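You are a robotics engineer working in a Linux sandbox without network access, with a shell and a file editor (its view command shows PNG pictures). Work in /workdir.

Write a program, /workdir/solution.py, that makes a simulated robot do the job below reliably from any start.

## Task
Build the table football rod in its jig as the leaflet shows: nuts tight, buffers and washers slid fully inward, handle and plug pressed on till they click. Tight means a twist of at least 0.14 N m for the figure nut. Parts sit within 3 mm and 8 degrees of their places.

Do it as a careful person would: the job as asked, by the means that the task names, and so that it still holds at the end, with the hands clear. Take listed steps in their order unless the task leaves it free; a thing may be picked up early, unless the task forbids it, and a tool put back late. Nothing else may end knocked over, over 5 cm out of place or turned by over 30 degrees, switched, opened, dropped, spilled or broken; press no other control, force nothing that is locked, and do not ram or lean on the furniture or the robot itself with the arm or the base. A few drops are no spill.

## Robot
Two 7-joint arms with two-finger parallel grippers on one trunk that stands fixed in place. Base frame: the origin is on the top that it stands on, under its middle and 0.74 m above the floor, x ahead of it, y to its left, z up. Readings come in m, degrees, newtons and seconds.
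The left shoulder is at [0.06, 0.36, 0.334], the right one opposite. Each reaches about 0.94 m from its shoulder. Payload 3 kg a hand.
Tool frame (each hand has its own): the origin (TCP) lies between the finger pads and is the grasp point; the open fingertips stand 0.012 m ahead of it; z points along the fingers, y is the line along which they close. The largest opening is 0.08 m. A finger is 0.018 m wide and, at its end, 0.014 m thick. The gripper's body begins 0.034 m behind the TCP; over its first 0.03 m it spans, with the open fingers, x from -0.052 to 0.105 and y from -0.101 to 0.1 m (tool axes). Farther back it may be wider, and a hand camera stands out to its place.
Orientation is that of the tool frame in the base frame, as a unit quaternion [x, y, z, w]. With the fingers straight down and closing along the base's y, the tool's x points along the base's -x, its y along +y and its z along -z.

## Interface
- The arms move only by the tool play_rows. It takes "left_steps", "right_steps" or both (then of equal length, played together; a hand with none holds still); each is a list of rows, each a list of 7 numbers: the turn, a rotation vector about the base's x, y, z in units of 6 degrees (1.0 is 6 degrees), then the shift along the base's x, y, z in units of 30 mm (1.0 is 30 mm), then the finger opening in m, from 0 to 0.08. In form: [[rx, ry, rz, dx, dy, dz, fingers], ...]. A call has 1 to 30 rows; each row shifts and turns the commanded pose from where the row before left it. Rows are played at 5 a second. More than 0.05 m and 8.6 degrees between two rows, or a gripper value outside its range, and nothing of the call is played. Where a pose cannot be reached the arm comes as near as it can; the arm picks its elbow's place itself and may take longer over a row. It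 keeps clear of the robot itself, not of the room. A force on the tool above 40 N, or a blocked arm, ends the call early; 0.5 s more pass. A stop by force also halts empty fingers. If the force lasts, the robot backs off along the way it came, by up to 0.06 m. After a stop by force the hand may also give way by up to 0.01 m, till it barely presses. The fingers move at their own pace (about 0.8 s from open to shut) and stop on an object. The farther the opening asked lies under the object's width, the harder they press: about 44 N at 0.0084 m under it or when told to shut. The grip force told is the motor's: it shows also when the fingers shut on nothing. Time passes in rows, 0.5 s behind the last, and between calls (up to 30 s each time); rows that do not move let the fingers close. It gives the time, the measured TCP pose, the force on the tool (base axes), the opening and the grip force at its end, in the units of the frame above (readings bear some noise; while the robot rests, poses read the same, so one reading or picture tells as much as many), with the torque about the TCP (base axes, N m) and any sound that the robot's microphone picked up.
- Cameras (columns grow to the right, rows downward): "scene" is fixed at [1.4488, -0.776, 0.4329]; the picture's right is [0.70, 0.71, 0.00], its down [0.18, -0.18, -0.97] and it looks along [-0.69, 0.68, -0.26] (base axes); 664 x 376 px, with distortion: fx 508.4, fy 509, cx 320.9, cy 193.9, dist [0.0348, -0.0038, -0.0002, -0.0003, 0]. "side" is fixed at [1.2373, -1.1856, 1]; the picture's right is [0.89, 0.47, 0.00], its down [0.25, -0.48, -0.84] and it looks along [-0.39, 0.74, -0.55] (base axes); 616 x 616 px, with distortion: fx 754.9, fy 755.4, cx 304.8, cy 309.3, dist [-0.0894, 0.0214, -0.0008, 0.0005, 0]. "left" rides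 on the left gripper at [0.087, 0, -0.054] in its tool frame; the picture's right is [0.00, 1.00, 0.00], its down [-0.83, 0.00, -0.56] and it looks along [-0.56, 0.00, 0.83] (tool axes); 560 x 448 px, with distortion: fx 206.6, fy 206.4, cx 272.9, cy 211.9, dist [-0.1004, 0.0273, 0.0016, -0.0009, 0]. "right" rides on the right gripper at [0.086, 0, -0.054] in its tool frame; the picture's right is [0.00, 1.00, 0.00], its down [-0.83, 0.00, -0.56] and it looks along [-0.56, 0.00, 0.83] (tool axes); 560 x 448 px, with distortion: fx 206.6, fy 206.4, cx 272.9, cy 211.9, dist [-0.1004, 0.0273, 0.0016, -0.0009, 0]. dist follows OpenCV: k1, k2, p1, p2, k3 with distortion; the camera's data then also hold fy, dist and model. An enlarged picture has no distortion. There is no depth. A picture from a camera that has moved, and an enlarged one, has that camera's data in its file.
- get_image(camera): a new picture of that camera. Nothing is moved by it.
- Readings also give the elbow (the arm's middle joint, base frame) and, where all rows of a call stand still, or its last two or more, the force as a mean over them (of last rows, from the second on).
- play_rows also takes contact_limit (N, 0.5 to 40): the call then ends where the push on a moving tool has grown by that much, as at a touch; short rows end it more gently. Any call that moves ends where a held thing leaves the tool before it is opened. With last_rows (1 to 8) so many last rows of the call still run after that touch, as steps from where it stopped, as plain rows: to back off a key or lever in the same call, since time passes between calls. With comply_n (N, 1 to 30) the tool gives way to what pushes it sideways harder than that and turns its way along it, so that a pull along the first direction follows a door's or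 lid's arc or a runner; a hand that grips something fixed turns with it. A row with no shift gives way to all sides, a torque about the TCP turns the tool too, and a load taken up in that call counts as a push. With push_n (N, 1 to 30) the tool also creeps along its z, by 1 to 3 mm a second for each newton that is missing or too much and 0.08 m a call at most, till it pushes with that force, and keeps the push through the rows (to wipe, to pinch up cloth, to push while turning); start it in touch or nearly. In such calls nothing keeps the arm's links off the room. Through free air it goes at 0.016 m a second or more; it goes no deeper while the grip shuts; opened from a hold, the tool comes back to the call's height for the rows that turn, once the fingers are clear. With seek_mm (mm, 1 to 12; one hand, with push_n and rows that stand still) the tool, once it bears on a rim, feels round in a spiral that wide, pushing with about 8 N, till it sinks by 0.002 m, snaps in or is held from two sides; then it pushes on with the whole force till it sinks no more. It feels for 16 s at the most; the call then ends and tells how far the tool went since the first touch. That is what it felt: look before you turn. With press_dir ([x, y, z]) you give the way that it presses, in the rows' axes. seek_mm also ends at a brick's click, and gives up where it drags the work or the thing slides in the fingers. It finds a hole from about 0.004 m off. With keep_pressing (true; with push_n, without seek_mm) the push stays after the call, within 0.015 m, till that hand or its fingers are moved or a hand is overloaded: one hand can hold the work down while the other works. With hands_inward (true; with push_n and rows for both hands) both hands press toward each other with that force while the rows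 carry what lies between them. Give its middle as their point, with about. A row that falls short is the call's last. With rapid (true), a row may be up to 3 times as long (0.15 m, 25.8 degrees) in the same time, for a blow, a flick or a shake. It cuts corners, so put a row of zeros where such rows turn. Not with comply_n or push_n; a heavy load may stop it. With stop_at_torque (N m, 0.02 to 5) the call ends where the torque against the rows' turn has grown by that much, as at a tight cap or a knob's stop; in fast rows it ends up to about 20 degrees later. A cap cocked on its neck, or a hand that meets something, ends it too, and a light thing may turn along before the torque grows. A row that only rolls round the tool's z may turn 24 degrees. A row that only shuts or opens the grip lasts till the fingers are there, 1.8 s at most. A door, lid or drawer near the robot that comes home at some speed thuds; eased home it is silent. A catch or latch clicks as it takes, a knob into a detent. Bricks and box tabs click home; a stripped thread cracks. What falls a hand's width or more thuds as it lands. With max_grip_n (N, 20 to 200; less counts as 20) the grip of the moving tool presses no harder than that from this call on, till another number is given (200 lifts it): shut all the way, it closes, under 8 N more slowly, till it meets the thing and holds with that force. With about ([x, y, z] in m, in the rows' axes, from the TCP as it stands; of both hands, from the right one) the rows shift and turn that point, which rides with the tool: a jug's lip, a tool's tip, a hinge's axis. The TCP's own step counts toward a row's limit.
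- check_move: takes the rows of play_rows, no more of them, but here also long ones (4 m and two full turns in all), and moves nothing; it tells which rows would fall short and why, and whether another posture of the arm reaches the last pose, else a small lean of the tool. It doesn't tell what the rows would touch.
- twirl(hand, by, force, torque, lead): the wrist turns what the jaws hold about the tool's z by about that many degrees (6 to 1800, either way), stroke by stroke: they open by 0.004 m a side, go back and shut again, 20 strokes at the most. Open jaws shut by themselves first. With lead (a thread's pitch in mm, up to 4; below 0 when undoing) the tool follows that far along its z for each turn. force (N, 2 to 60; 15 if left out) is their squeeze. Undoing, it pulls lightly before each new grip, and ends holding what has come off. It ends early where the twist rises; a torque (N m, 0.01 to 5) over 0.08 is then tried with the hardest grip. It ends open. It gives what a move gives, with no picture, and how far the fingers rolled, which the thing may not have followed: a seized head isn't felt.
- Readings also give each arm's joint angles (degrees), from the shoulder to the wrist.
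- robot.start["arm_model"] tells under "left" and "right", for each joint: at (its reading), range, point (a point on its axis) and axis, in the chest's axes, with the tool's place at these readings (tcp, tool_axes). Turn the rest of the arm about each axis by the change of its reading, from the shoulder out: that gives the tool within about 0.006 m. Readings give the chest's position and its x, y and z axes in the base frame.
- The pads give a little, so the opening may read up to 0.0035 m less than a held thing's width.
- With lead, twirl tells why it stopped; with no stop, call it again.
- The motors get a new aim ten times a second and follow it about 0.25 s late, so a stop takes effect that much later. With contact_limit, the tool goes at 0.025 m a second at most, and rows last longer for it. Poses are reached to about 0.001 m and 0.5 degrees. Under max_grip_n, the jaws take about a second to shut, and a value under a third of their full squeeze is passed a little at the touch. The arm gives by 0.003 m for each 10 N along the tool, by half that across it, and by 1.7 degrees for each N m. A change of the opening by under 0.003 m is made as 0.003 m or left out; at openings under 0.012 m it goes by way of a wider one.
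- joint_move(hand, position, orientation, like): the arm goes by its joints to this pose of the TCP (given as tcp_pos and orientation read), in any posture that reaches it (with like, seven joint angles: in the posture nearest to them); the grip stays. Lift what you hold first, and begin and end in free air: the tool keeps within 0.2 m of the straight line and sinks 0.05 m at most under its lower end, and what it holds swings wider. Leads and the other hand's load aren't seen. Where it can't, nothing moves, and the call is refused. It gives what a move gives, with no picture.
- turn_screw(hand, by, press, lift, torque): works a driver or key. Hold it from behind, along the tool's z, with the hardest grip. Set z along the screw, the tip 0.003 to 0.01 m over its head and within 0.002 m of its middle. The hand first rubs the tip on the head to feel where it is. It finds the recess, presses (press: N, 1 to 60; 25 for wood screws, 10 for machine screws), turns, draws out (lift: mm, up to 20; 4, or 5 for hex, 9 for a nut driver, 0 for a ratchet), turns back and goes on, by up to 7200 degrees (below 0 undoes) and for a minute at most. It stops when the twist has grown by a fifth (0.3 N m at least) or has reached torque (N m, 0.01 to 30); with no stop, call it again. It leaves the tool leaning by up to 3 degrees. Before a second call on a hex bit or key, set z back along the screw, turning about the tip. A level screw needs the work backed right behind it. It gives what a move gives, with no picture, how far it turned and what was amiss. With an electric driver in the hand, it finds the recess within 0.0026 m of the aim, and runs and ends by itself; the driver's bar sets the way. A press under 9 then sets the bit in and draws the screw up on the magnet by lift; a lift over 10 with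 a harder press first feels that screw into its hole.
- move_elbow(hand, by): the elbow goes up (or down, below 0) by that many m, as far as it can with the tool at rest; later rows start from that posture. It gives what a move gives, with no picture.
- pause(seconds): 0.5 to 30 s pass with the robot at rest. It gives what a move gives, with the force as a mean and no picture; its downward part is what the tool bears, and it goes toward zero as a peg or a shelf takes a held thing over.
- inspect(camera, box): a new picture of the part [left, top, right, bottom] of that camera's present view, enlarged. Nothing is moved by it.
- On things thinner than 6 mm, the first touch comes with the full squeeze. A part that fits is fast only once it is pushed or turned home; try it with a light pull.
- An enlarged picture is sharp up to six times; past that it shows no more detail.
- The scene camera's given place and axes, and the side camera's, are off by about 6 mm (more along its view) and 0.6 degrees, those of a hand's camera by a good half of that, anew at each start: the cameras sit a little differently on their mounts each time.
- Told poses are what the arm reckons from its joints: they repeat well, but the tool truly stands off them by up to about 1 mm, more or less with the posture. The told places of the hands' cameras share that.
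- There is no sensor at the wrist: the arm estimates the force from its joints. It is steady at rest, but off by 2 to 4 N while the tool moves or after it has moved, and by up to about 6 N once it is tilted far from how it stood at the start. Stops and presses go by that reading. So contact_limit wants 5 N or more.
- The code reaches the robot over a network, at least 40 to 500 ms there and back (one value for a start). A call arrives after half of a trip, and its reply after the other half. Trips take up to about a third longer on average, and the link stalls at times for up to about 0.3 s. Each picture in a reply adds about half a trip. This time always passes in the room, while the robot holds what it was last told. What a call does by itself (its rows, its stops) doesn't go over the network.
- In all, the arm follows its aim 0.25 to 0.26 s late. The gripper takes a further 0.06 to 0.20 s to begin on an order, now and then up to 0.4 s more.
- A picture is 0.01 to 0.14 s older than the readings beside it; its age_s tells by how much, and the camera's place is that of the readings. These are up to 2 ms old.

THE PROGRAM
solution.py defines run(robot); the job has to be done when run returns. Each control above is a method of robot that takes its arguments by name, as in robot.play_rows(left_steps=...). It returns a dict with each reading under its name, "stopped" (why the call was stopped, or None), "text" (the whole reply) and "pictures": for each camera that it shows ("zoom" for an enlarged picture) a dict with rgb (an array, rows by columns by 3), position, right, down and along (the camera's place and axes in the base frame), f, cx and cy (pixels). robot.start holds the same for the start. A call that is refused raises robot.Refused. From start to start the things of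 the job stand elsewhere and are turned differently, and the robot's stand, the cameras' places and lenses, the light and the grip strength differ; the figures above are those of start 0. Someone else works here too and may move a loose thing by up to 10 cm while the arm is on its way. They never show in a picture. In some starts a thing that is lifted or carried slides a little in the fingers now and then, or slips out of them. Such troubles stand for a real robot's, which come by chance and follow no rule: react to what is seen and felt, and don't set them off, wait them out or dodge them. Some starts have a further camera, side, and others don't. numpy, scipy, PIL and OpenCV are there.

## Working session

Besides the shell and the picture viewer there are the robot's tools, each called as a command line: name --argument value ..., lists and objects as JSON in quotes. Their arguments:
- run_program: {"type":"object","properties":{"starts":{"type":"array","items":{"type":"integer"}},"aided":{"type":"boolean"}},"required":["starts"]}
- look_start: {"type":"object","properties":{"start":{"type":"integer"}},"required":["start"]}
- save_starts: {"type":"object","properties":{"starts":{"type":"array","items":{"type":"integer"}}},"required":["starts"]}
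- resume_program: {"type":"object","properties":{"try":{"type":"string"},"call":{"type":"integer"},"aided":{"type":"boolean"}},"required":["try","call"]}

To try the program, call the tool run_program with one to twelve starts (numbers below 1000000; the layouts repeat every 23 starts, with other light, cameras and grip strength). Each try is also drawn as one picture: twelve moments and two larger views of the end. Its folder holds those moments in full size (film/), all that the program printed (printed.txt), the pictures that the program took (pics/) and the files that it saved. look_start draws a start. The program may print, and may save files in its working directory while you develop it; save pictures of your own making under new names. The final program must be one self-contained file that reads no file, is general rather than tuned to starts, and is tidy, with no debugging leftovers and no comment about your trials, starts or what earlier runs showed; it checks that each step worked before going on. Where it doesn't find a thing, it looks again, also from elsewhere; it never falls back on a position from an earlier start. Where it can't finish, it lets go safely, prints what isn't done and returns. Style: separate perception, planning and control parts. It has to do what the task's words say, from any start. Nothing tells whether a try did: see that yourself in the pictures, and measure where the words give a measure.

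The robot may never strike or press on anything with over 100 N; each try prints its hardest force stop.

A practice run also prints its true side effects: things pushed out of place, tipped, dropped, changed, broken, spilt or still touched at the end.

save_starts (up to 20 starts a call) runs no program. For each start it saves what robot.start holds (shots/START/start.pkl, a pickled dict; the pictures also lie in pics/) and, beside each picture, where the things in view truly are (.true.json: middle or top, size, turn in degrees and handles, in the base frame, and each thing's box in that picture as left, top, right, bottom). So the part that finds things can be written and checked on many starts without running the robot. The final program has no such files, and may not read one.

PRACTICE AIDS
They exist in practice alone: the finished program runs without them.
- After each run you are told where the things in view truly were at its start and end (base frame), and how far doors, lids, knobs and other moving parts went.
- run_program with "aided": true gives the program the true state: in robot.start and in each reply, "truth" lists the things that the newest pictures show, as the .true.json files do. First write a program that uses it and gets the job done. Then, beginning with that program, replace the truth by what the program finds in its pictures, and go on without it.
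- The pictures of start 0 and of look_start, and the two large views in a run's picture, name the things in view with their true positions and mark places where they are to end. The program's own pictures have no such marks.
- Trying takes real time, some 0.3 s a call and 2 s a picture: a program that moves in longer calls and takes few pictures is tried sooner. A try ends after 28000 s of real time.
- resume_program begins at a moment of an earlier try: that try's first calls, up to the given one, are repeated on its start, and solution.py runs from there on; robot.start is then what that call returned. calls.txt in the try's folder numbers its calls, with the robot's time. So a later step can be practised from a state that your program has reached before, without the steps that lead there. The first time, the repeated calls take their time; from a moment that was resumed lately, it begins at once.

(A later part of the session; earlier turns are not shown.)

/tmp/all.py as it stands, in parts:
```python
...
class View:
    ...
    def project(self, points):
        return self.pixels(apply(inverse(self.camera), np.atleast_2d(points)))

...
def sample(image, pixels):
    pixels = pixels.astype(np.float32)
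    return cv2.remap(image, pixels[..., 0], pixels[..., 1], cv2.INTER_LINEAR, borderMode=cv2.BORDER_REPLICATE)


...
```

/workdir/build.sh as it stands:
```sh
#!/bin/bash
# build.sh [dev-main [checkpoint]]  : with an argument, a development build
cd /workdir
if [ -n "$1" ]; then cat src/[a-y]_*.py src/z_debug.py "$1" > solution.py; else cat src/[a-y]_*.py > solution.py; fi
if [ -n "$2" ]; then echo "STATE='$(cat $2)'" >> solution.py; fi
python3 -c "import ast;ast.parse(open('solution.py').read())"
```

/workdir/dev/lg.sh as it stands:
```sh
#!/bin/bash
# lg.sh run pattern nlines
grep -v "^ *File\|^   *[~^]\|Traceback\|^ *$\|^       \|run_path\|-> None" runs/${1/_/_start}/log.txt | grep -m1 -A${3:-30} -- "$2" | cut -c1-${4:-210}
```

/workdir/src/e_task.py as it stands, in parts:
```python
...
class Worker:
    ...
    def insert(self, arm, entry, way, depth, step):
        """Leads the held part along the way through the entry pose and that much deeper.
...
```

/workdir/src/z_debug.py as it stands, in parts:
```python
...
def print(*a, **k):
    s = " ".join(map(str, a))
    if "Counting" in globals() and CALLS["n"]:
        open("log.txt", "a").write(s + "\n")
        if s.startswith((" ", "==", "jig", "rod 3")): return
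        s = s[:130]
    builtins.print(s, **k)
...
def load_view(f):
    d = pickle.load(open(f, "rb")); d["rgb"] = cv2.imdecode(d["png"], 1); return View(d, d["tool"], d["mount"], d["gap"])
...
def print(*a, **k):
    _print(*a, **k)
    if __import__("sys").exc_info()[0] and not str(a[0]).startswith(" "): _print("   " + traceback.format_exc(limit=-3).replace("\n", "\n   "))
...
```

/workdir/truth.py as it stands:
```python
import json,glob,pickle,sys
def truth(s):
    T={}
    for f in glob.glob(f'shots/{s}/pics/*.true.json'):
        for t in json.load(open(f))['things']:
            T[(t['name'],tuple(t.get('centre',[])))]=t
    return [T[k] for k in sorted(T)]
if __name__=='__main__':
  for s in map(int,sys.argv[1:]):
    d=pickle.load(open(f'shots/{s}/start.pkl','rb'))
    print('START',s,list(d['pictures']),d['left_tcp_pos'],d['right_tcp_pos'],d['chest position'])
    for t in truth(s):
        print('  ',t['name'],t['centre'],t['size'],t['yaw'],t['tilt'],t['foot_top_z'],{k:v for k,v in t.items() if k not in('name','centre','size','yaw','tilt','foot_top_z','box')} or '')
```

```bash
cd /workdir && cat src/z_debug.py | head -160; for s in 137 138 139 140 141 142 143 144; do echo "== $s"; grep -v "^ *$" runs/046_start$s/printed.txt | cut -c1-200 | head -14; done
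```

```text
# ---- development only ----
import pickle, time, traceback
np.set_printoptions(suppress=True, precision=2, linewidth=200)
DBG = {"n": 0}
import builtins
def print(*a, **k):
    s = " ".join(map(str, a))
    if "Counting" in globals() and CALLS["n"]:
        open("log.txt", "a").write(s + "\n")
        if s.startswith((" ", "==", "jig", "rod 3")): return
        s = s[:130]
    builtins.print(s, **k)
def p6(T): return np.r_[origin(T) * 1e3, Rotation.from_matrix(T[:3, :3]).as_euler("xyz", degrees=True)]
def d6(a, b):
    d = difference(a, b); return np.r_[d[:3] * 1e3, d[3:]]
def save_view(v, tag):
    DBG["n"] += 1
    ok, png = cv2.imencode(".png", v.rgb)
    pickle.dump(dict(png=png, f=v.focal[0], fy=v.focal[1], cx=v.middle[0], cy=v.middle[1], dist=v.dist, tool=v.tool, mount=v.mount, gap=v.gap), open(f"v{DBG['n']:03d}_{tag}.pkl", "wb"))
def load_view(f):
    d = pickle.load(open(f, "rb")); d["rgb"] = cv2.imdecode(d["png"], 1); return View(d, d["tool"], d["mount"], d["gap"])
def overlay(v, shape, to_camera):
    im = v.rgb[:, :, ::-1].copy()
    for h in v.hand_outlines(): cv2.polylines(im, [np.round(np.clip(h, -3000, 3000)).astype(np.int32)], True, (255, 200, 0), 1)
    for cue, P, N in outline(v, shape, to_camera):
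        q = v.pixels(apply(to_camera, P)); o, ok = find_edges(v.cue(cue), q, N, 3)
        for a, g in zip(q, ok & (abs(o) < 1.5)): cv2.circle(im, tuple(np.round(a * 16).astype(int)), 14, (0, 255, 0) if g else (255, 0, 255), -1, cv2.LINE_AA, 4)
    return cv2.resize(im, (560, 448))
_align = align
def align(views, shape, place, spread, search, *a):
    x, shares = _align(views, shape, place, spread, search, *a)
    DBG["share"] = shares
    if DBG.get("draw", True):
        T = [overlay(v, shape, place(x, k)) for k, v in enumerate(views)]
        DBG["f"] = DBG.get("f", 0) + 1
        cv2.putText(T[0], f"fit{DBG['f']} " + " ".join(f"{s:.2f}" for s in shares), (4, 30), 0, .6, (0, 255, 255), 2)
        if len(T) > 3:
            T += [T[0] * 0] * (-len(T) % 3); im = np.vstack([np.hstack(T[i:i + 3]) for i in range(0, len(T), 3)])
        else: im = np.hstack(T)
        cv2.imwrite(f"fit{DBG['f']:03d}.jpg", im)
    DBG["x"] = x
    return x, shares
_pic, _close = Arm.picture, Arm.close_up
def _p(self):
    v = _pic(self); save_view(v, self.name + "_full"); return v
def _c(self, *a, **k):
    v = _close(self, *a, **k); save_view(v, self.name + "_zoom"); return v
Arm.picture, Arm.close_up = _p, _c
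def show(arm, tag=""):
    r = arm.readings; h = arm.name
    print(tag, h, "t", r["t"], origin(arm.pose) * 1e3, "err", d6(arm.pose, arm.aim), "F", arm.force, "T", r[h + "_ft_torque"], "gap", arm.gap, r[h + "_finger_force"], "STOP" if r["stopped"] else "")
import base64, zlib, copy
KINDS = {k.name: k for k in list(globals().values()) if isinstance(k, Kind)}
def _flat(o, memo):
    if isinstance(o, Kind): return ("@kind", o.name)
    if isinstance(o, type): return None
    if isinstance(o, Counting): return ("@robot",)
    if type(o).__name__ in ("Job", "Arm", "Bench", "Part", "Load", "Grip"):
        if id(o) in memo: return ("@ref", id(o))
        memo[id(o)] = 1
        return ("@obj", type(o).__name__, id(o), {k: _flat(v, memo) for k, v in vars(o).items() if k not in ("readings", "lens")})
    if isinstance(o, list): return ("@list", [_flat(v, memo) for v in o])
    if isinstance(o, dict): return ("@dict", [(_flat(k, memo), _flat(v, memo)) for k, v in o.items()])
    if isinstance(o, tuple): return ("@tuple", [_flat(v, memo) for v in o])
    return o
def _unflat(o, memo, robot):
    if not isinstance(o, tuple): return o
    U = lambda v: _unflat(v, memo, robot)
    if o[0] == "@kind": return KINDS[o[1]]
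    if o[0] == "@robot": return robot
    if o[0] == "@ref": return memo[o[1]]
    if o[0] == "@list": return [U(v) for v in o[1]]
    if o[0] == "@tuple": return tuple(U(v) for v in o[1])
    if o[0] == "@dict": return {U(k): U(v) for k, v in o[1]}
    x = memo[o[2]] = object.__new__(globals()[o[1]])
    for k, v in o[3].items(): setattr(x, k, U(v))
    return x
def checkpoint(job, tag, quiet=False):
    st = dict(job=_flat(job, {}), lens=[({k: v for k, v in a.lens.items() if k != "rgb"}, a.lens["rgb"].shape) for a in job.arms],
              readings={k: v for k, v in job.left.readings.items() if k not in ("pictures", "truth", "arm_model")}, n=CALLS["n"], step=tag, dbg={k: DBG.get(k, 0) for k in "nf"})
    open(f"ck_{CALLS['n']}.txt", "w").write(base64.b64encode(zlib.compress(pickle.dumps(st))).decode())
    print(f"== {tag} (call {CALLS['n']} t {job.left.readings['t']} v{DBG['n']} fit{DBG.get('f', 0)})")
CALLS = {"n": 0}
class Counting:
    def __init__(self, robot): self._r = robot; self.start = robot.start; self.Refused = robot.Refused
    def __getattr__(self, k):
        f = getattr(self._r, k)
        def g(*a, **kw):
            CALLS["n"] += 1; r = f(*a, **kw)
            if "left_joint angles" in r: open("joints.txt", "a").write(f"{CALLS['n']} {k} {r['t']} " + " ".join(f"{h[0].upper()} {np.round(r[h + '_joint angles']).astype(int)} {np.round(np.array(r[h + '_tcp_pos']) * 1e3).astype(int)} e{np.round(np.array(r[h + '_elbow']) * 1e3).astype(int)}" for h in ("right", "left")) + "\n")
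            if k not in ("get_image", "inspect") or "heard" in r["text"]:
                extra = [l for l in r["text"].split("\n") if l.strip() and not l.startswith(("left_", "right_", "left joints", "right joints", "chest", "t:", "stops so far"))]
                if extra and DBG.get("say", True): print(f"   [{CALLS['n']} {k} t={r.get('t')}]", " | ".join(extra).replace("the commanded pose now lies on the row's line, as far along as the tool got", "").replace("the force on the tool changed by as much as was asked", "touch")[:300])
                if "heard" in r["text"] and not DBG.get("hk"): DBG["hk"] = 1; print("   keys", {k: v for k, v in r.items() if "hear" in k or "sound" in k})
            return r
        return g
def make_job(robot):
    robot = Counting(robot)
    if "STATE" not in globals(): return Job(robot)
    st = pickle.loads(zlib.decompress(base64.b64decode(STATE)))
    job = _unflat(st["job"], {}, robot)
    for a, (lens, shape) in zip(job.arms, st["lens"]): a.lens, a.readings = dict(lens, rgb=np.zeros(shape, np.uint8)), st["readings"]
    job.setbacks = (Trouble, robot.Refused, cv2.error, ValueError, LookupError)
    CALLS["n"] = st["n"]; DBG["from"] = st["step"]; DBG.update(st["dbg"])
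    return job
_steps, _attempt = Job.steps, Job.attempt
def steps_(self):
    L = _steps(self); names = [s[0] for s in L]
    return L[names.index(DBG.get("from", names[0])):names.index(DBG["to"]) + 1 if "to" in DBG else None]
def attempt_(self, name, *a, **k):
    checkpoint(self, name); r = _attempt(self, name, *a, **k)
    if name == "finding the parts": tell(self)
    return r
Job.steps, Job.attempt = steps_, attempt_
def logged(cls, name, fmt):
    f = getattr(cls, name)
    def g(self, *a, **k):
        r = f(self, *a, **k); print("   " + fmt(self, r, *a)); return r
    setattr(cls, name, g)
logged(Worker, "measure", lambda j, r, arm, kind, guess, *a: f"measure {kind.name} {p6(r)} d {d6(r, guess)} share {min(DBG['share']):.2f} fit{DBG['f']}")
logged(Worker, "look_at_load", lambda j, r, arm: f"load {p6(r)} held {p6(arm.load.pose)} gap {arm.gap*1e3:.1f} F {arm.force} share {min(DBG['share']):.2f} fit{DBG['f']}")
logged(Job, "look_at_rod", lambda j, r: f"rod {p6(r)} v{DBG['n']}")
logged(Job, "rod_end", lambda j, r, arm: f"rod end {p6(r)}")
logged(Arm, "feel", lambda a, r, goal, *x: f"feel {a.name} at {origin(a.pose)*1e3} short {(origin(goal)-origin(a.pose))*1e3} F {a.force} {'STOP' if r else ''}")
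logged(Arm, "press", lambda a, r, *x: f"press at {origin(a.pose)*1e3} F {a.force} clicked {r}")
logged(Worker, "lay_down", lambda j, r, arm, place: f"laid down at {None if place is None else p6(place)}")
logged(Worker, "look_closer", lambda j, r, seen: f"closer {seen.kind.name} {p6(seen.pose)} -> {r and p6(r.pose)} {DBG.get('astray')} v{DBG['n']} fit{DBG['f']}")
logged(Worker, "confirm", lambda j, r, arm, part: f"confirm {part.kind.name} {p6(part.pose)} {r} share {min(DBG['share']):.2f} fit{DBG['f']}")
logged(Worker, "take", lambda j, r, arm, *a: "not taken" if not r else f"took {arm.load.kind.name} {arm.load.grip.point} slant {arm.load.grip.slant} tool {p6(arm.aim)} lean {lean(arm.aim):.0f} held {p6(arm.load.pose)} gap {arm.gap*1e3:.1f}")
_astray = found_astray
def found_astray(views, seen):
    DBG["draw"] = False; t0 = time.process_time(); p = _astray(views, seen); DBG["draw"] = True; q = p or seen
    DBG["astray"] = f"share {fit_pose(views, q.kind.shape, q.pose, [1e-4] * 3 + [.01] * 3, 0)[1]:.2f} {time.process_time() - t0:.1f}s"
    return p
def tell(job):
    print("jig", p6(job.bench.jig)); print("  " + "; ".join(f"{p.kind.name[-6:]} {p.pose[0,3]*1e3:.1f},{p.pose[1,3]*1e3:.1f},{heading(p.pose):.0f}" + (f" t{tilt(p.pose):.0f}" if tilt(p.pose) > 3 else "") for p in job.bench.loose))

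_recover = Worker.recover
def recover_(self):
    _recover(self)
    if self.bench: tell(self)
Worker.recover = recover_
_print = print
def print(*a, **k):
    _print(*a, **k)
    if __import__("sys").exc_info()[0] and not str(a[0]).startswith(" "): _print("   " + traceback.format_exc(limit=-3).replace("\n", "\n   "))
_rec = recognised
def recognised(view, seen, mat, least):
    DBG["draw"] = False; p = _rec(view, seen, mat, least); DBG["draw"] = True
    q = p or seen; sh = fit_pose([view], [*q.kind.shape, *q.kind.stand], q.pose, [1e-4] * 3 + [.01] * 3, 0)[1]
    if p is None or sh < .7: print("  candidate", seen.kind.name, p6(seen.pose)[:2], "->", p and p.kind.name, round(sh, 2), "fit", DBG["f"])
    return p
== 137
== finding the jig (call 0 t 0.0 v0 fit0)
figure back 3: DROP
figure front 2: DROP
figure front 2: the figure front is not where it was expected
figure front 3: no figure front can be gripped
figure front 3: the figure front is not where it was expected
figure front 3: the figure front does not sit in its place
figure front 3: no figure front was found
figure front 3: no figure front was found
figure front 3: no figure front was found
Not done: figure front 3, nut 1
== 138
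== finding the jig (call 0 t 0.0 v0 fit0)
figure back 3: DROP
figure back 3: no figure back can be gripped
figure back 3: no figure back can be gripped
figure back 3: no figure back can be gripped
figure back 3: no figure back can be gripped
figure back 3: no figure back can be gripped
Not done: figure back 3, rod, figure front 1, figure front 2, figure front 3, nut 1
== 139
== finding the jig (call 0 t 0.0 v0 fit0)
figure back 1: DROP
figure back 2: DROP
figure front 1: DROP
figure front 1: the figure front does not sit in its place
figure front 1: the figure back is not where it was expected
figure front 1: the figure back is not where it was expected
figure front 1: the figure back is not where it was expected
figure front 1: the figure back is not where it was expected
Not done: figure front 1, figure front 2, figure front 3, nut 1
== 140
== finding the jig (call 0 t 0.0 v0 fit0)
figure back 1: DROP
figure back 2: DROP
figure back 3: DROP
figure back 3: no figure back was found
figure back 3: no figure back was found
figure back 3: no figure back was found
figure back 3: no figure back was found
figure back 3: no figure back was found
Not done: figure back 3, rod, figure front 1, figure front 2, figure front 3, nut 1
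== 141
== finding the jig (call 0 t 0.0 v0 fit0)
figure back 1: DROP
figure back 2: DROP
figure back 3: no figure back was found
figure back 3: no figure back was found
figure back 3: no figure back was found
figure back 3: no figure back was found
figure back 3: no figure back was found
figure back 3: no figure back was found
Not done: figure back 3, rod, figure front 1, figure front 2, figure front 3, nut 1
== 142
== finding the jig (call 0 t 0.0 v0 fit0)
figure back 1: DROP
figure back 1: a move was stopped: stopped in row 4 (right hand): the held thing left the tool; the commanded pose is now the meas
figure back 1: a move was stopped: stopped in row 6 (right hand): the force on the tool passed its limit at 40 N (the readings are
figure back 1: a move was stopped: stopped in row 7 (right hand): the force on the tool passed its limit at 41 N (the readings are
figure back 1: a move was stopped: stopped in row 6 (right hand): the force on the tool passed its limit at 40 N (the readings are
figure back 1: a move was stopped: stopped in row 6 (right hand): the force on the tool passed its limit at 43 N (the readings are
Not done: figure back 1, figure back 2, figure back 3, rod, figure front 1, figure front 2, figure front 3, nut 1
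== 143
== finding the jig (call 0 t 0.0 v0 fit0)
figure back 2: DROP
figure back 3: the figure front is not where it was expected
figure back 3: no figure back can be gripped
figure back 3: no figure back can be gripped
figure back 3: no figure back can be gripped
figure back 3: no figure back can be gripped
figure back 3: no figure back can be gripped
Not done: figure back 3, rod, figure front 1, figure front 2, figure front 3, nut 1
== 144
== finding the jig (call 0 t 0.0 v0 fit0)
figure back 1: DROP
figure back 2: DROP
figure back 3: no figure back can be gripped
figure back 3: no figure back can be gripped
figure back 3: no figure back can be gripped
figure back 3: no figure back can be gripped
figure back 3: no figure back can be gripped
figure back 3: no figure back can be gripped
Not done: figure back 3, rod, figure front 1, figure front 2, figure front 3, nut 1
```

```bash
cd /workdir && ls runs/046_start142 | head -30; ls runs/046_start142/film; cat dev/views.py; cat dev/lib.py; cat dev/rs.sh
```

```text
calls.txt
ck_0.txt
ck_42.txt
ck_69.txt
film
film.png
fit001.jpg
fit002.jpg
fit003.jpg
fit004.jpg
fit005.jpg
fit006.jpg
fit007.jpg
fit008.jpg
fit009.jpg
fit010.jpg
fit011.jpg
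fit012.jpg
fit013.jpg
fit014.jpg
fit015.jpg
fit016.jpg
fit017.jpg
fit018.jpg
fit019.jpg
fit020.jpg
fit021.jpg
fit022.jpg
fit023.jpg
fit024.jpg
00_0s.png
01_36s.png
02_84s.png
03_120s.png
04_192s.png
05_268s.png
06_415s.png
07_575s.png
08_713s.png
09_839s.png
10_1035s.png
11_1165s.png
# views.py run cols width names... : montage of saved views / fits into m.png
import sys; sys.path.insert(0,'/workdir/dev')
from lib import *
R=sorted(glob.glob('/workdir/runs/'+sys.argv[1].replace('_','_start')+('' if '_' in sys.argv[1] else '*')))[0]; cols,w=int(sys.argv[2]),int(sys.argv[3]); h=w*4//5; ims=[]
for n in sys.argv[4:]:
    f=sorted(glob.glob(f'{R}/{n}*'))[0]
    im=load_view(f).rgb[:,:,::-1] if f.endswith('pkl') else cv2.imread(f)
    im=cv2.resize(im,(w,h),interpolation=cv2.INTER_AREA if im.shape[1]>w else cv2.INTER_CUBIC); cv2.putText(im,n,(4,h-6),0,.45,(0,255,255),1); ims.append(im)
ims+=[ims[0]*0]*(-len(ims)%cols)
cv2.imwrite('/workdir/m.png',np.vstack([np.hstack(ims[i:i+cols]) for i in range(0,len(ims),cols)]))
import glob,sys,os
sys.path.insert(0,'/workdir')
_src=''.join(open(f).read() for f in sorted(glob.glob('/workdir/src/[a-y]_*.py')))+open('/workdir/src/z_debug.py').read()
exec(compile(_src,'/tmp/all.py','exec')); open('/tmp/all.py','w').write(_src)
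from truth import truth
def start_view(s,name):
    d=pickle.load(open(f'/workdir/shots/{s}/start.pkl','rb'))
    class Rb: start=d
    a=Arm(Rb,name,dict(d)); return View(d['pictures'][name],a.pose,a.mount,a.gap)
#!/bin/bash
# rs.sh main run ck [upto]
cd /workdir; ./build.sh dev/$1.py runs/${2/_/_start}/ck_$3.txt; [ -n "$4" ] && echo "UPTO='$4'" >> solution.py; tail -1 runs/${2/_/_start}/calls.txt
```

```bash
cd /workdir && dev/lg.sh 046_142 "DROP" 45 230; for s in 137 138 139 140 141 142 143 144; do ls runs/046_start$s/v*_full.pkl | tail -7 | xargs -n1 basename | tr '\n' ' '; echo; done
```

```text
figure back 1: DROP
  candidate washer [579.93 374.01] -> washer 0.52 fit 59
  candidate washer [ 577.94 -315.95] -> washer 0.68 fit 68
jig [455.97  -4.99  41.28   0.     0.     0.  ]
  plug 596.8,79.7,1 t4; nut 661.5,109.7,-0; nut 661.5,59.5,0; rod 362.0,343.2,-0;  front 445.8,322.9,-163; handle 650.3,429.8,-3; buffer 582.3,445.0,-0;  front 571.2,254.0,77;  front 402.9,226.0,-7; washer 579.7,375.1,-1; e back 6
   confirm figure back [ 601.92 -224.52   23.25   -0.      0.06   -0.04] True share 1.00 fit99
   feel right at [ 603.3 -224.8   23.2] short [-0.38  0.28  0.55] F [1.6 0.6 1.3] 
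   took figure back (1, 0, -7) slant (0, 0) tool [ 602.89 -224.5    38.7  -180.     -0.06  179.96] lean 0 held [  1.   -0.    0.5 180.    0.  180. ] gap 29.4
   [238 play_rows t=310.3] stopped in row 4 (right hand): the held thing left the tool; the commanded pose is now the measured one
figure back 1: a move was stopped: stopped in row 4 (right hand): the held thing left the tool; the commanded pose is now the measured one
  candidate washer [577.94 374.01] -> washer 0.57 fit 140
  candidate washer [ 577.94 -315.95] -> washer 0.58 fit 151
jig [455.97  -4.99  41.28   0.     0.     0.  ]
  plug 596.5,79.8,0 t4; nut 661.2,109.7,-1; nut 661.1,59.6,0;  front 445.9,323.3,-163; handle 651.0,430.3,-2; buffer 582.6,445.4,-0;  front 571.2,254.2,77;  front 402.8,226.3,-7; washer 580.0,375.5,-1; rod 362.0,343.6,-0; buffer 6
   confirm figure back [ 598.17 -226.66   23.25   -0.      0.05    2.48] True share 0.97 fit181
   feel right at [ 599.1 -227.    23.9] short [ 0.06  0.38 -0.15] F [1.7 1.6 2.2] 
   took figure back (1, 0, -7) slant (0, 0) tool [ 599.14 -226.64   38.7  -180.     -0.06 -177.52] lean 0 held [  1.   -0.    0.5 180.    0.  180. ] gap 29.6
   measure nest [ 455.9  -154.56   41.22   -0.      0.01   -0.08] d [-0.07  0.43 -0.06 -0.    0.01 -0.08] share 0.83 fit182
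   [402 play_rows t=514.5] stopped in row 6 (right hand): the force on the tool passed its limit at 40 N (the readings are from after the stop); the commanded pose is now the measured one
figure back 1: a move was stopped: stopped in row 6 (right hand): the force on the tool passed its limit at 40 N (the readings are from after the stop); the commanded pose is now the measured one
   load [ 598.67 -226.58   64.23    0.04    0.36    2.09] held [   0.83    0.16   -0.03 -179.97   -0.24 -179.91] gap 29.6 F [ 0.5 -0.8 -0.7] share 1.00 fit183
   feel right at [ 599.  -226.5   23. ] short [ 0.   -0.28  0.22] F [-1.2 -0.6  0. ] 
   confirm figure back [ 597.71 -226.57   23.23   -0.      0.09    2.7 ] True share 0.99 fit184
   laid down at None
  candidate washer [579.93 374.  ] -> washer 0.65 fit 222
  candidate washer [ 577.94 -315.95] -> washer 0.57 fit 231
jig [455.97  -4.99  41.28   0.     0.     0.  ]
  plug 596.2,79.9,0 t4; nut 660.8,109.8,-1; nut 660.6,59.7,1;  front 445.7,323.3,-163; handle 650.8,430.0,-2; buffer 582.5,445.3,-0; rod 361.9,343.6,-0;  front 570.9,254.1,77;  front 402.7,226.3,-7; washer 579.8,375.3,-1; buffer 6
   confirm figure back [ 597.93 -226.3    23.25   -0.      0.06    2.66] True share 1.00 fit263
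   feel right at [ 598.9 -226.2   23.5] short [ 0.03 -0.05  0.24] F [-0.3 -0.1  1.3] 
   took figure back (1, 0, -7) slant (0, 0) tool [ 598.88 -226.29   38.75 -180.     -0.06 -177.35] lean 0 held [   1.     0.     0.5 -180.     0.  -180. ] gap 29.4
   measure nest [ 455.83 -154.48   41.22   -0.      0.01   -0.03] d [-0.14  0.51 -0.06 -0.    0.01 -0.04] share 0.83 fit264
   [570 play_rows t=726.0] stopped in row 7 (right hand): the force on the tool passed its limit at 41 N (the readings are from after the stop); the commanded pose is now the measured one
figure back 1: a move was stopped: stopped in row 7 (right hand): the force on the tool passed its limit at 41 N (the readings are from after the stop); the commanded pose is now the measured one
   load [ 605.46 -226.13   67.87    1.14   26.63    2.78] held [  -6.37   -0.01   -2.47 -179.24  -26.64 -179.97] gap 29.4 F [0.3 0.6 1. ] share 0.80 fit270
   feel right at [ 593.2 -226.5   25.6] short [ 0.14 -0.07 -0.9 ] F [0.3 0.8 1.9] 
   confirm figure back [ 590.29 -226.99   23.22   -0.      0.11    3.36] False share 0.99 fit271
   laid down at None
  candidate washer [579.93 374.01] -> washer 0.59 fit 309
   closer washer [ 577.94 -315.95   22.78    0.      0.      0.  ] -> [ 578.35 -314.66   22.78   -0.     -0.      0.17] share 0.45 1.8s v393 fit327
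jig [455.97  -4.99  41.28   0.     0.     0.  ]
  plug 597.0,80.0,1 t4; nut 661.7,109.9,-1; nut 661.5,59.7,0;  front 446.1,323.4,-163; handle 651.4,430.6,-2; buffer 582.9,445.6,-0; rod 362.3,343.3,-0;  front 571.5,254.3,77;  front 403.1,226.4,-7; washer 580.2,375.6,-1; buffer 6
   confirm figure back [ 590.34 -226.94   23.19   -0.      0.17    3.31] True share 1.00 fit349
   feel right at [ 591.4 -226.9   23.7] short [-0.06  0.01 -0.01] F [-0.8 -0.9  0.4] 
   took figure back (1, 0, -7) slant (0, 0) tool [ 591.3  -226.9    38.65 -180.     -0.17 -176.7 ] lean 0 held [   1.     0.     0.5 -180.     0.  -180. ] gap 29.1
   measure nest [ 455.89 -154.79   41.28   -0.      0.     -0.01] d [-0.09  0.19  0.   -0.    0.   -0.01] share 0.77 fit350
v331_left_full.pkl v340_right_full.pkl v347_left_full.pkl v353_left_full.pkl v362_right_full.pkl v370_left_full.pkl v381_right_full.pkl 
v092_right_full.pkl v100_left_full.pkl v112_right_full.pkl v121_left_full.pkl v133_right_full.pkl v141_left_full.pkl v153_right_full.pkl 
v486_left_full.pkl v495_right_full.pkl v518_left_full.pkl v535_left_full.pkl v547_right_full.pkl v571_left_full.pkl v580_right_full.pkl 
v438_left_full.pkl v450_right_full.pkl v464_left_full.pkl v476_left_full.pkl v488_right_full.pkl v497_left_full.pkl v517_right_full.pkl 
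v556_left_full.pkl v569_right_full.pkl v580_left_full.pkl v591_left_full.pkl v605_right_full.pkl v612_left_full.pkl v628_right_full.pkl 
v424_left_full.pkl v436_right_full.pkl v447_left_full.pkl v459_left_full.pkl v469_right_full.pkl v488_left_full.pkl v502_right_full.pkl 
v114_right_full.pkl v122_left_full.pkl v135_right_full.pkl v143_left_full.pkl v157_right_full.pkl v165_left_full.pkl v178_right_full.pkl 
v132_right_full.pkl v144_left_full.pkl v156_right_full.pkl v168_left_full.pkl v181_right_full.pkl v188_left_full.pkl v200_right_full.pkl 
```

```bash
cd /workdir && python3 dev/views.py 046_142 3 520 fit182 fit264 v424 v436 film/11 film/07; grep -m3 "^  plug" runs/046_start142/log.txt | cut -c200-600; grep -n "^40[0-3] \|^399" runs/046_start142/joints.txt | cut -c1-120
```

```text
washer 579.7,375.1,-1; e back 602.3,-224.8,0; buffer 651.9,-314.9,0; e back 602.1,-84.7,0; washer 578.9,-314.9,1
1; rod 362.0,343.6,-0; buffer 651.6,-315.3,0; e back 598.6,-227.2,3; e back 602.0,-85.2,-0; washer 578.8,-315.3,0
washer 579.8,375.3,-1; buffer 651.6,-315.3,-0; e back 598.2,-226.9,3; e back 601.9,-85.2,-0; washer 578.6,-315.2,0
171:399 play_rows 509.9 R [ 16  31  -2 124   2  24   9] [ 599 -227   39] e[ 286 -299  562] L [-23 -18   0 146   0  52 -2
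172:400 play_rows 512.7 R [ 24  16   0 135   0  29  23] [ 530 -155  111] e[ 213 -293  615] L [-23 -18   0 146   0  52 -2
173:402 play_rows 514.5 R [ 26  11   1 148   0  21  28] [ 456 -155   93] e[ 187 -296  628] L [-23 -18   0 146   0  52 -2
174:403 play_rows 517.9 R [ 16  28  -2 125   2  27  10] [ 600 -227   64] e[ 272 -303  576] L [-23 -18   0 146   0  52 -2
```

View /workdir/m.png

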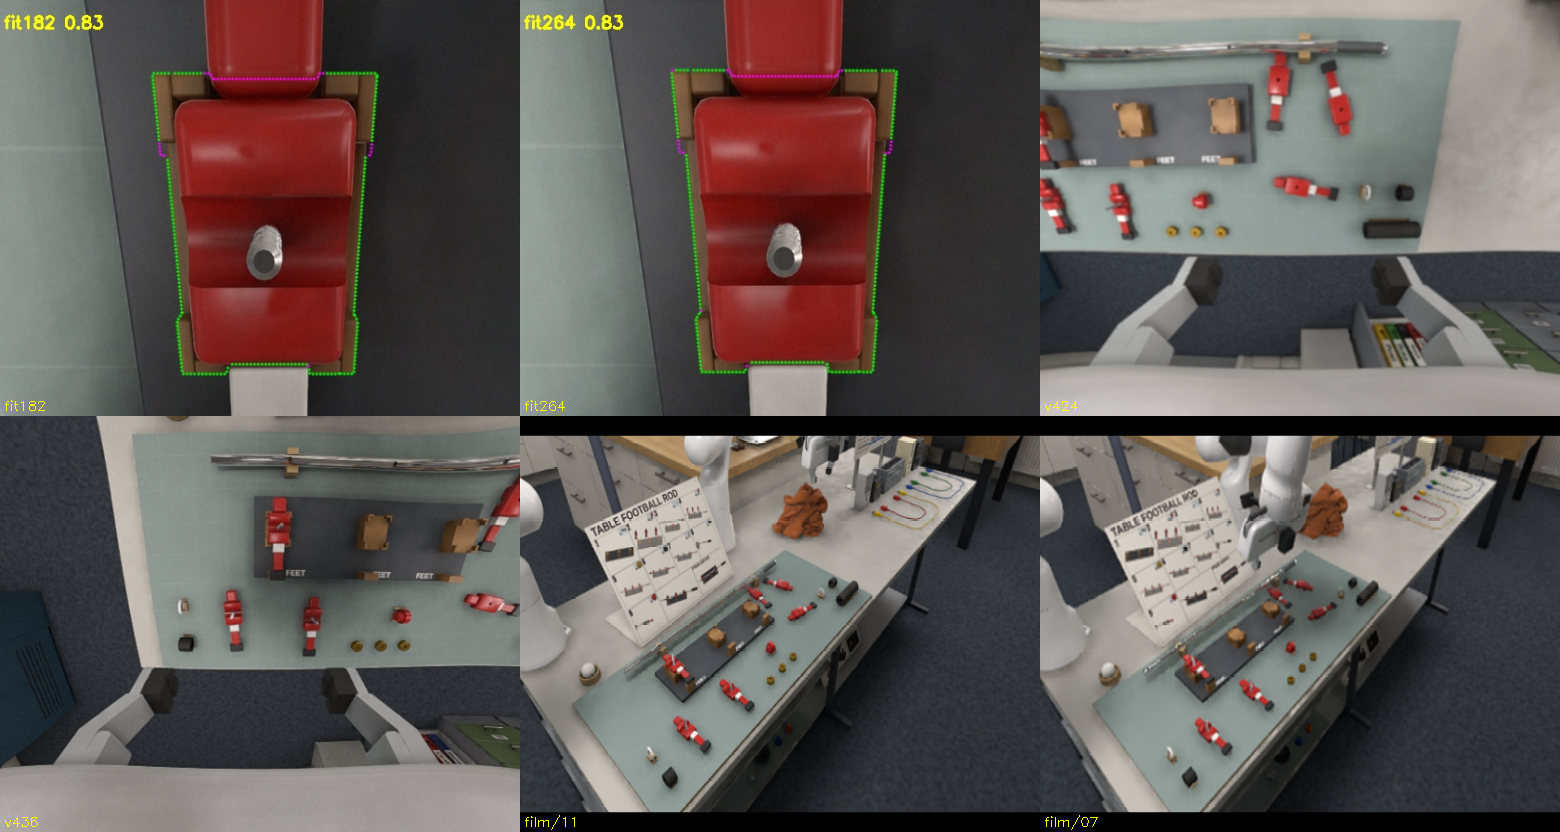

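```bash
cd /workdir && cat > /tmp/mm.py <<'E'
import sys; sys.path.insert(0,'/workdir/dev')
from lib import *
ims=[]
for s in (137,138,139,140,141,143,144):
    R=f'/workdir/runs/046_start{s}'
    fs=sorted(glob.glob(R+'/v*_full.pkl'))[-7:]
    for f in (fs[1],fs[2]):
        v=load_view(f)
        # rectified crop
        xs,ys=np.meshgrid(np.arange(.33,.66,.001),np.arange(-.26,.2,.001),indexing='ij')
        P=np.c_[xs.ravel(),ys.ravel(),np.full(xs.size,.035)]
        im=sample(v.rgb,v.project(P).reshape(*xs.shape,2))[:,:,::-1].copy()
        cv2.putText(im,f'{s} {os.path.basename(f)}',(4,20),0,.5,(0,255,255),1); ims.append(im)
ims+=[ims[0]*0]*(-len(ims)%4)
cv2.imwrite('/workdir/m.png',np.vstack([np.hstack(ims[i:i+4]) for i in range(0,len(ims),4)]))
E
python3 /tmp/mm.py
```

```text
(no output)
```

View /workdir/m.png

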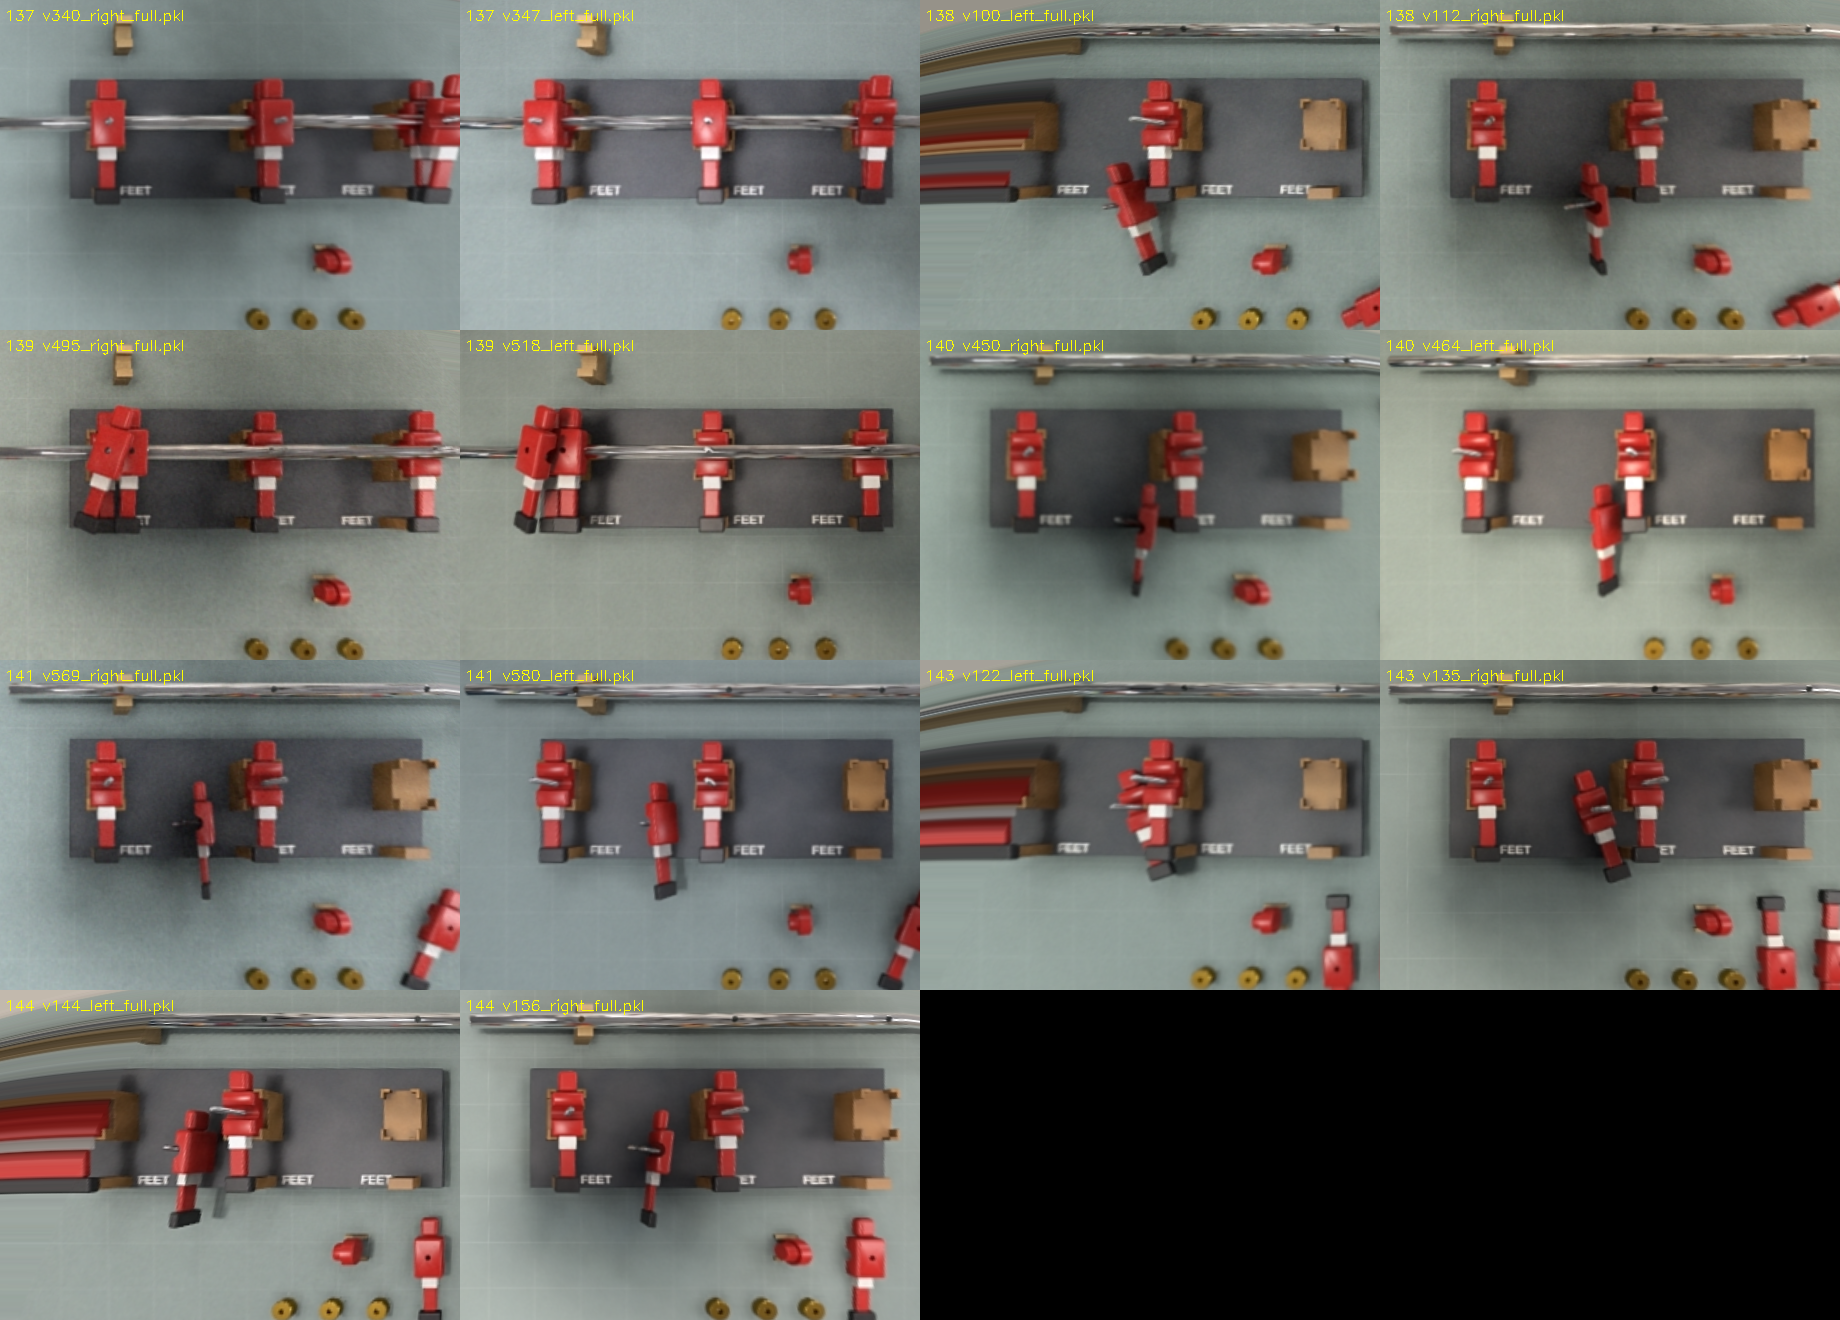

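```bash
cd /workdir && cat > dev/slips.py <<'E'
import glob,re,sys,os
lo=int(sys.argv[1]) if len(sys.argv)>1 else 0
n=0
for R in sorted(glob.glob('/workdir/runs/*')):
    b=os.path.basename(R)
    if int(b[:3])<lo or not os.path.exists(R+'/log.txt') or not os.path.exists(R+'/joints.txt'): continue
    L=open(R+'/log.txt').read().split('\n'); J={l.split()[0]:l for l in open(R+'/joints.txt')}
    step=''; took=''
    for i,l in enumerate(L):
        if l.startswith('=='): step=l[3:].split(' (')[0]
        if l.startswith('   took'): took=l
        m=re.match(r'\s+\[(\d+) play_rows t=([\d.]+)\] stopped in row (\d+) \((\w+) hand\): the held thing left',l)
        if m and not any('DROP' in x for x in L[i:i+3]):
            j=J.get(m[1],''); P=re.findall(r'\[([^\]]*)\]',j)
            pos=P[1 if m[4]=='right' else 4] if P else ''
            t=re.search(r'tool \[([^\]]*)\]',took); t=' '.join(x.split('.')[0] for x in t[1].split()[:3]) if t else ''
            print(b,step,'| row',m[3],'from',t,'at',pos); n+=1
print(n)
E
python3 dev/slips.py
```

```text
038_start10 right buffer | row 3 from  at  651 -316   28
038_start10 right buffer | row 7 from  at  577 -303  111
038_start12 figure back 3 | row 4 from  at 438 334 111
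038_start7 figure back 1 | row 4 from  at  582 -155  111
038_start8 figure back 3 | row 10 from  at 472 233 110
041_start121 nut 1 | row 7 from 660 10 38 at 582 -24 111
044_start116 nut 1 | row 7 from 500 392 38 at 659  11  38
044_start123 figure back 1 | row 4 from 571 -155 41 at  563 -156  111
044_start129 figure front 2 | row 5 from 556 292 37 at 542 268 112
044_start129 left buffer | row 3 from 651 -315 42 at 581 445  28
044_start129 left buffer | row 9 from 580 445 42 at 464 387 111
045_start131 rod | row 19 from 602 -224 38 at  360 -216  114
045_start135 figure back 3 | row 17 from 447 309 36 at 508 356 111
045_start135 figure front 1 | row 15 from 619 164 37 at  547 -101  111
045_start136 rod | row 1 from 581 -112 38 at 399 231  54
046_start142 figure back 1 | row 4 from 602 -224 38 at  590 -212  111
16
```

```bash
cd /workdir && for s in 137 138 139 140 141 143 144; do echo "== $s"; grep "closer\|^figure" runs/046_start$s/log.txt | awk '!/no figure/ || c++<1' | cut -c1-200 | sed 's/  */ /g' | head -11; done; dev/lg.sh 046_137 "figure front 3: no figure front can" 22 200 | sed 's/  */ /g'
```

```text
== 137
figure back 3: DROP
 closer figure back [ 565.99 -140.54 23.09 -0. 0.01 -1.42] -> [ 569.44 -140.78 25.73 -0.77 7.11 -0.31] share 0.93 1.8s v77 fit56
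figure front 2: DROP
 closer figure front [596.35 145.21 9.09 -0. 0.01 126.53] -> None share 0.19 1.8s v116 fit86
figure front 2: the figure front is not where it was expected
 closer figure front [596.52 144.87 9.09 -0. 0.01 126.55] -> [594.31 146. 15.17 13.79 -2.58 126.37] share 0.55 1.8s v139 fit106
 closer figure front [594.31 146. 15.17 13.79 -2.58 126.37] -> [594.32 146.04 15.17 13.79 -2.58 126.4 ] share 0.53 1.8s v142 fit108
 closer figure front [594.32 146.04 15.17 13.79 -2.58 126.4 ] -> [594.4 146.06 15.17 13.79 -2.58 126.44] share 0.54 1.8s v145 fit110
 closer figure front [594.4 146.06 15.17 13.79 -2.58 126.44] -> [594.41 146.03 15.17 13.79 -2.58 126.38] share 0.55 1.8s v148 fit112
 closer figure front [594.41 146.03 15.17 13.79 -2.58 126.38] -> [594.43 145.96 15.18 13.79 -2.59 126.4 ] share 0.55 1.9s v151 fit114
 closer figure front [594.43 145.96 15.18 13.79 -2.59 126.4 ] -> [594.43 146.06 15.18 13.79 -2.59 126.4 ] share 0.55 1.9s v154 fit116
== 138
 closer figure front [617.41 182.01 9.21 -0. -0. 115.37] -> [643.67 194.72 9.4 0.35 -0.11 116.14] share 0.91 1.8s v55 fit36
figure back 3: DROP
 closer figure back [534.67 -68.93 23.21 0. 0. 22.5 ] -> None share 0.01 1.6s v77 fit55
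 closer figure back [534.68 -37.65 23.21 0. 0. 0. ] -> [533.34 -51.93 33.97 90.16 10.37 10.59] share 0.98 1.6s v79 fit56
figure back 3: no figure back can be gripped
== 139
figure back 1: DROP
figure back 2: DROP
 closer figure back [548.22 -50.57 23.07 -0. 0. -4.19] -> [547.96 -53.72 31.97 0.25 11.51 0.63] share 0.97 1.8s v92 fit69
figure front 1: DROP
 closer figure front [ 427. -122.97 9.07 0. 0. 7.5 ] -> None share 0.04 1.8s v139 fit105
 closer figure front [ 518.42 -135.16 9.07 0. 0. 157.5 ] -> None share 0.06 1.9s v141 fit106
 closer washer [577.94 374. 22.57 0. 0. 0. ] -> [578.47 374.78 22.57 0. 0. -0.28] share 0.30 2.0s v158 fit120
 closer figure front [ 415.68 -102.88 9.07 0. 0. 7.5 ] -> None share 0.04 1.6s v171 fit131
 closer figure front [ 505.06 -117.1 9.07 0. 0. 157.5 ] -> None share 0.05 1.7s v173 fit132
 closer handle [648.91 444.83 25.07 0. 0. 172.5 ] -> [650.62 429.51 24.58 0.06 0. -0.02] share 0.96 1.2s v186 fit143
 closer figure front [ 493.35 -122.72 9.07 0. 0. 172.5 ] -> None share 0.07 1.9s v197 fit152
== 140
figure back 1: DROP
figure back 2: DROP
figure back 3: DROP
 closer figure back [526.54 -60.81 22.72 0. 0. 15. ] -> None share 0.01 1.7s v115 fit90
 closer figure back [489.98 -46.59 22.72 0. 0. 127.5 ] -> None share 0.04 1.6s v117 fit91
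 closer figure back [528.59 -25.48 22.72 0. 0. -7.5 ] -> None share 0.06 1.6s v119 fit92
 closer figure back [526.56 -41.34 22.72 0. 0. 0. ] -> None share 0.04 1.8s v129 fit100
 closer washer [575.95 376. 22.22 0. 0. 0. ] -> None share 0.07 1.9s v142 fit111
 closer washer [703.35 437.71 22.22 0. 0. 90. ] -> None share 0.00 1.9s v144 fit112
 closer figure back [523.34 -15.55 22.72 0. 0. -15. ] -> None share 0.07 1.7s v155 fit121
 closer washer [ 577.94 -315.94 22.22 0. 0. 0. ] -> [ 578.44 -314.64 22.22 -0. -0. 0.04] share 0.30 1.9s v157 fit122
== 141
figure back 1: DROP
 closer figure back [ 508.26 -151.4 23.24 0. 0. -142.5 ] -> None share 0.05 1.7s v64 fit43
 closer figure back [ 516.39 -195.7 23.24 0. 0. -37.5 ] -> None share 0.03 1.7s v77 fit54
 closer figure back [ 492.88 -131.32 23.24 0. 0. -142.5 ] -> None share 0.04 1.7s v102 fit76
 closer figure back [ 511.63 -149.14 23.24 0. 0. -172.5 ] -> [ 462.27 -155.02 58.95 -1.66 -12.86 0.13] share 0.96 1.7s v126 fit97
 closer nut [647.13 15.03 19.74 90. 0. 45. ] -> [ 659.86 9.76 9.2 0.05 0.25 -147.4 ] share 0.98 1.9s v128 fit98
figure back 2: DROP
 closer figure back [492.01 -81.12 23.24 0. 0. 0. ] -> None share 0.02 1.7s v157 fit124
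 closer figure back [494.06 -49.83 23.24 0. 0. 0. ] -> None share 0.04 1.7s v159 fit125
 closer figure back [494.05 -65.71 23.24 0. 0. 0. ] -> None share 0.02 1.5s v170 fit134
 closer figure back [486.78 -39.9 23.24 0. 0. 0. ] -> None share 0.02 1.5s v194 fit155
== 143
figure back 2: DROP
 closer figure back [477.8 -60.79 23.36 0. 0. 15. ] -> [479.52 -43.92 35.79 -0.47 0.45 19.42] share 0.96 1.7s v68 fit47
 closer figure front [521.12 294.62 9.36 -0.01 -0.01 104.33] -> None share 0.00 1.8s v76 fit54
figure back 3: the figure front is not where it was expected
figure back 3: no figure back can be gripped
== 144
figure back 1: DROP
 closer figure back [ 542.8 -153.44 23.17 0. 0. 0. ] -> [ 543.07 -155.68 53.76 0.01 30.67 0.09] share 0.98 1.7s v63 fit42
figure back 2: DROP
 closer figure back [492.02 -85.18 23.17 0. 0. -7.5 ] -> [490.09 -68.83 36.03 90.34 -0.15 -6.2 ] share 0.99 1.6s v91 fit67
figure back 3: no figure back can be gripped
 closer washer [699.02 482.9 22.67 0. 0. 90. ] -> None share 0.00 1.9s v139 fit110
 closer washer [701.01 9.14 22.67 0. 0. 90. ] -> None share 0.00 1.7s v141 fit111
 closer washer [ 577.59 -319.38 22.67 0. 0. 0. ] -> [ 578.61 -314.85 22.67 -0. 0. -0.11] share 0.38 1.9s v143 fit112
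 closer washer [699.02 206.21 22.67 0. 0. 90. ] -> None share 0.00 2.2s v163 fit129
 closer washer [695.04 494.85 22.67 0. 0. 165. ] -> None share 0.00 2.0s v165 fit130
 closer washer [ 577.59 -319.39 22.67 0. 0. 0. ] -> [ 578.52 -314.68 22.68 -0. -0. -0.08] share 0.50 2.1s v167 fit131
figure front 3: no figure front can be gripped
jig [456.35 -4.98 41.09 0. 0. -0.05]
 handle 651.7,430.6,-0; plug 595.7,80.4,0 t3; nut 661.2,110.5,-1; buffer 582.1,445.4,0; washer 579.6,375.4,-0; front 596.9,145.5,127; buffer 652.1,-315.6,0; washer 579.1,-315.6,-180; nut 660.4,9.7,-
figure front 3: the figure front is not where it was expected
jig [456.35 -4.98 41.09 0. 0. -0.05]
 handle 651.5,430.2,-0; plug 595.2,80.0,0; nut 660.9,110.0,-0; buffer 581.9,445.2,0; washer 579.3,375.2,-0; front 596.5,145.1,127; buffer 651.8,-314.7,0; washer 579.1,-314.7,-180; nut 660.9,10.6,-1;
 closer figure front [596.54 145.1 9.09 -0. 0.01 126.55] -> [594.34 145.74 15.48 15.51 -2.61 126.37] share 0.53 1.9s v201 fit153
 confirm figure front [595.05 146.32 9.09 -0. 0.01 126.22] False share 0.53 fit153
 not taken
 closer figure front [594.34 145.74 15.48 15.51 -2.61 126.37] -> [593.94 145.58 15.48 15.51 -2.61 126.35] share 0.54 1.8s v204 fit155
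 confirm figure front [593.82 146.35 15.47 15.51 -2.6 126.63] False share 0.54 fit155
 not taken
 closer figure front [593.94 145.58 15.48 15.51 -2.61 126.35] -> [594.16 145.7 15.48 15.51 -2.61 126.42] share 0.53 1.9s v207 fit157
 confirm figure front [593.97 146.47 15.47 15.51 -2.6 126.59] False share 0.53 fit157
 not taken
 closer figure front [594.16 145.7 15.48 15.51 -2.61 126.42] -> [594.23 145.71 15.47 15.51 -2.61 126.27] share 0.52 1.7s v210 fit159
 confirm figure front [593.8 146.21 15.47 15.51 -2.61 126.67] False share 0.52 fit159
 not taken
 closer figure front [594.23 145.71 15.47 15.51 -2.61 126.27] -> [594.15 145.91 15.47 15.51 -2.61 126.33] share 0.52 1.8s v213 fit161
 confirm figure front [593.97 146.46 15.46 15.51 -2.61 126.68] False share 0.52 fit161
 not taken
 closer figure front [594.15 145.91 15.47 15.51 -2.61 126.33] -> [594.17 145.63 15.44 15.51 -2.6 126.22] share 0.52 1.8s v216 fit163
 confirm figure front [594.2 146.83 15.46 15.51 -2.61 127.32] False share 0.52 fit163
```

```bash
cd /workdir && cat > /tmp/mm.py <<'E'
import sys; sys.path.insert(0,'/workdir/dev')
from lib import *
L=[(137,'fit106'),(139,'fit105'),(140,'fit090'),(141,'fit124'),(141,'fit043'),(141,'fit097'),(144,'fit042'),(138,'fit056')]
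ims=[]
for s,n in L:
    im=cv2.imread(f'/workdir/runs/046_start{s}/{n}.jpg'); im=cv2.resize(im,(840,336),interpolation=cv2.INTER_AREA); cv2.putText(im,str(s),(4,330),0,.5,(0,255,255),1); ims.append(im)
cv2.imwrite('/workdir/m.png',np.vstack([np.hstack(ims[i:i+2]) for i in range(0,len(ims),2)]))
E
python3 /tmp/mm.py
```

```text
(no output)
```

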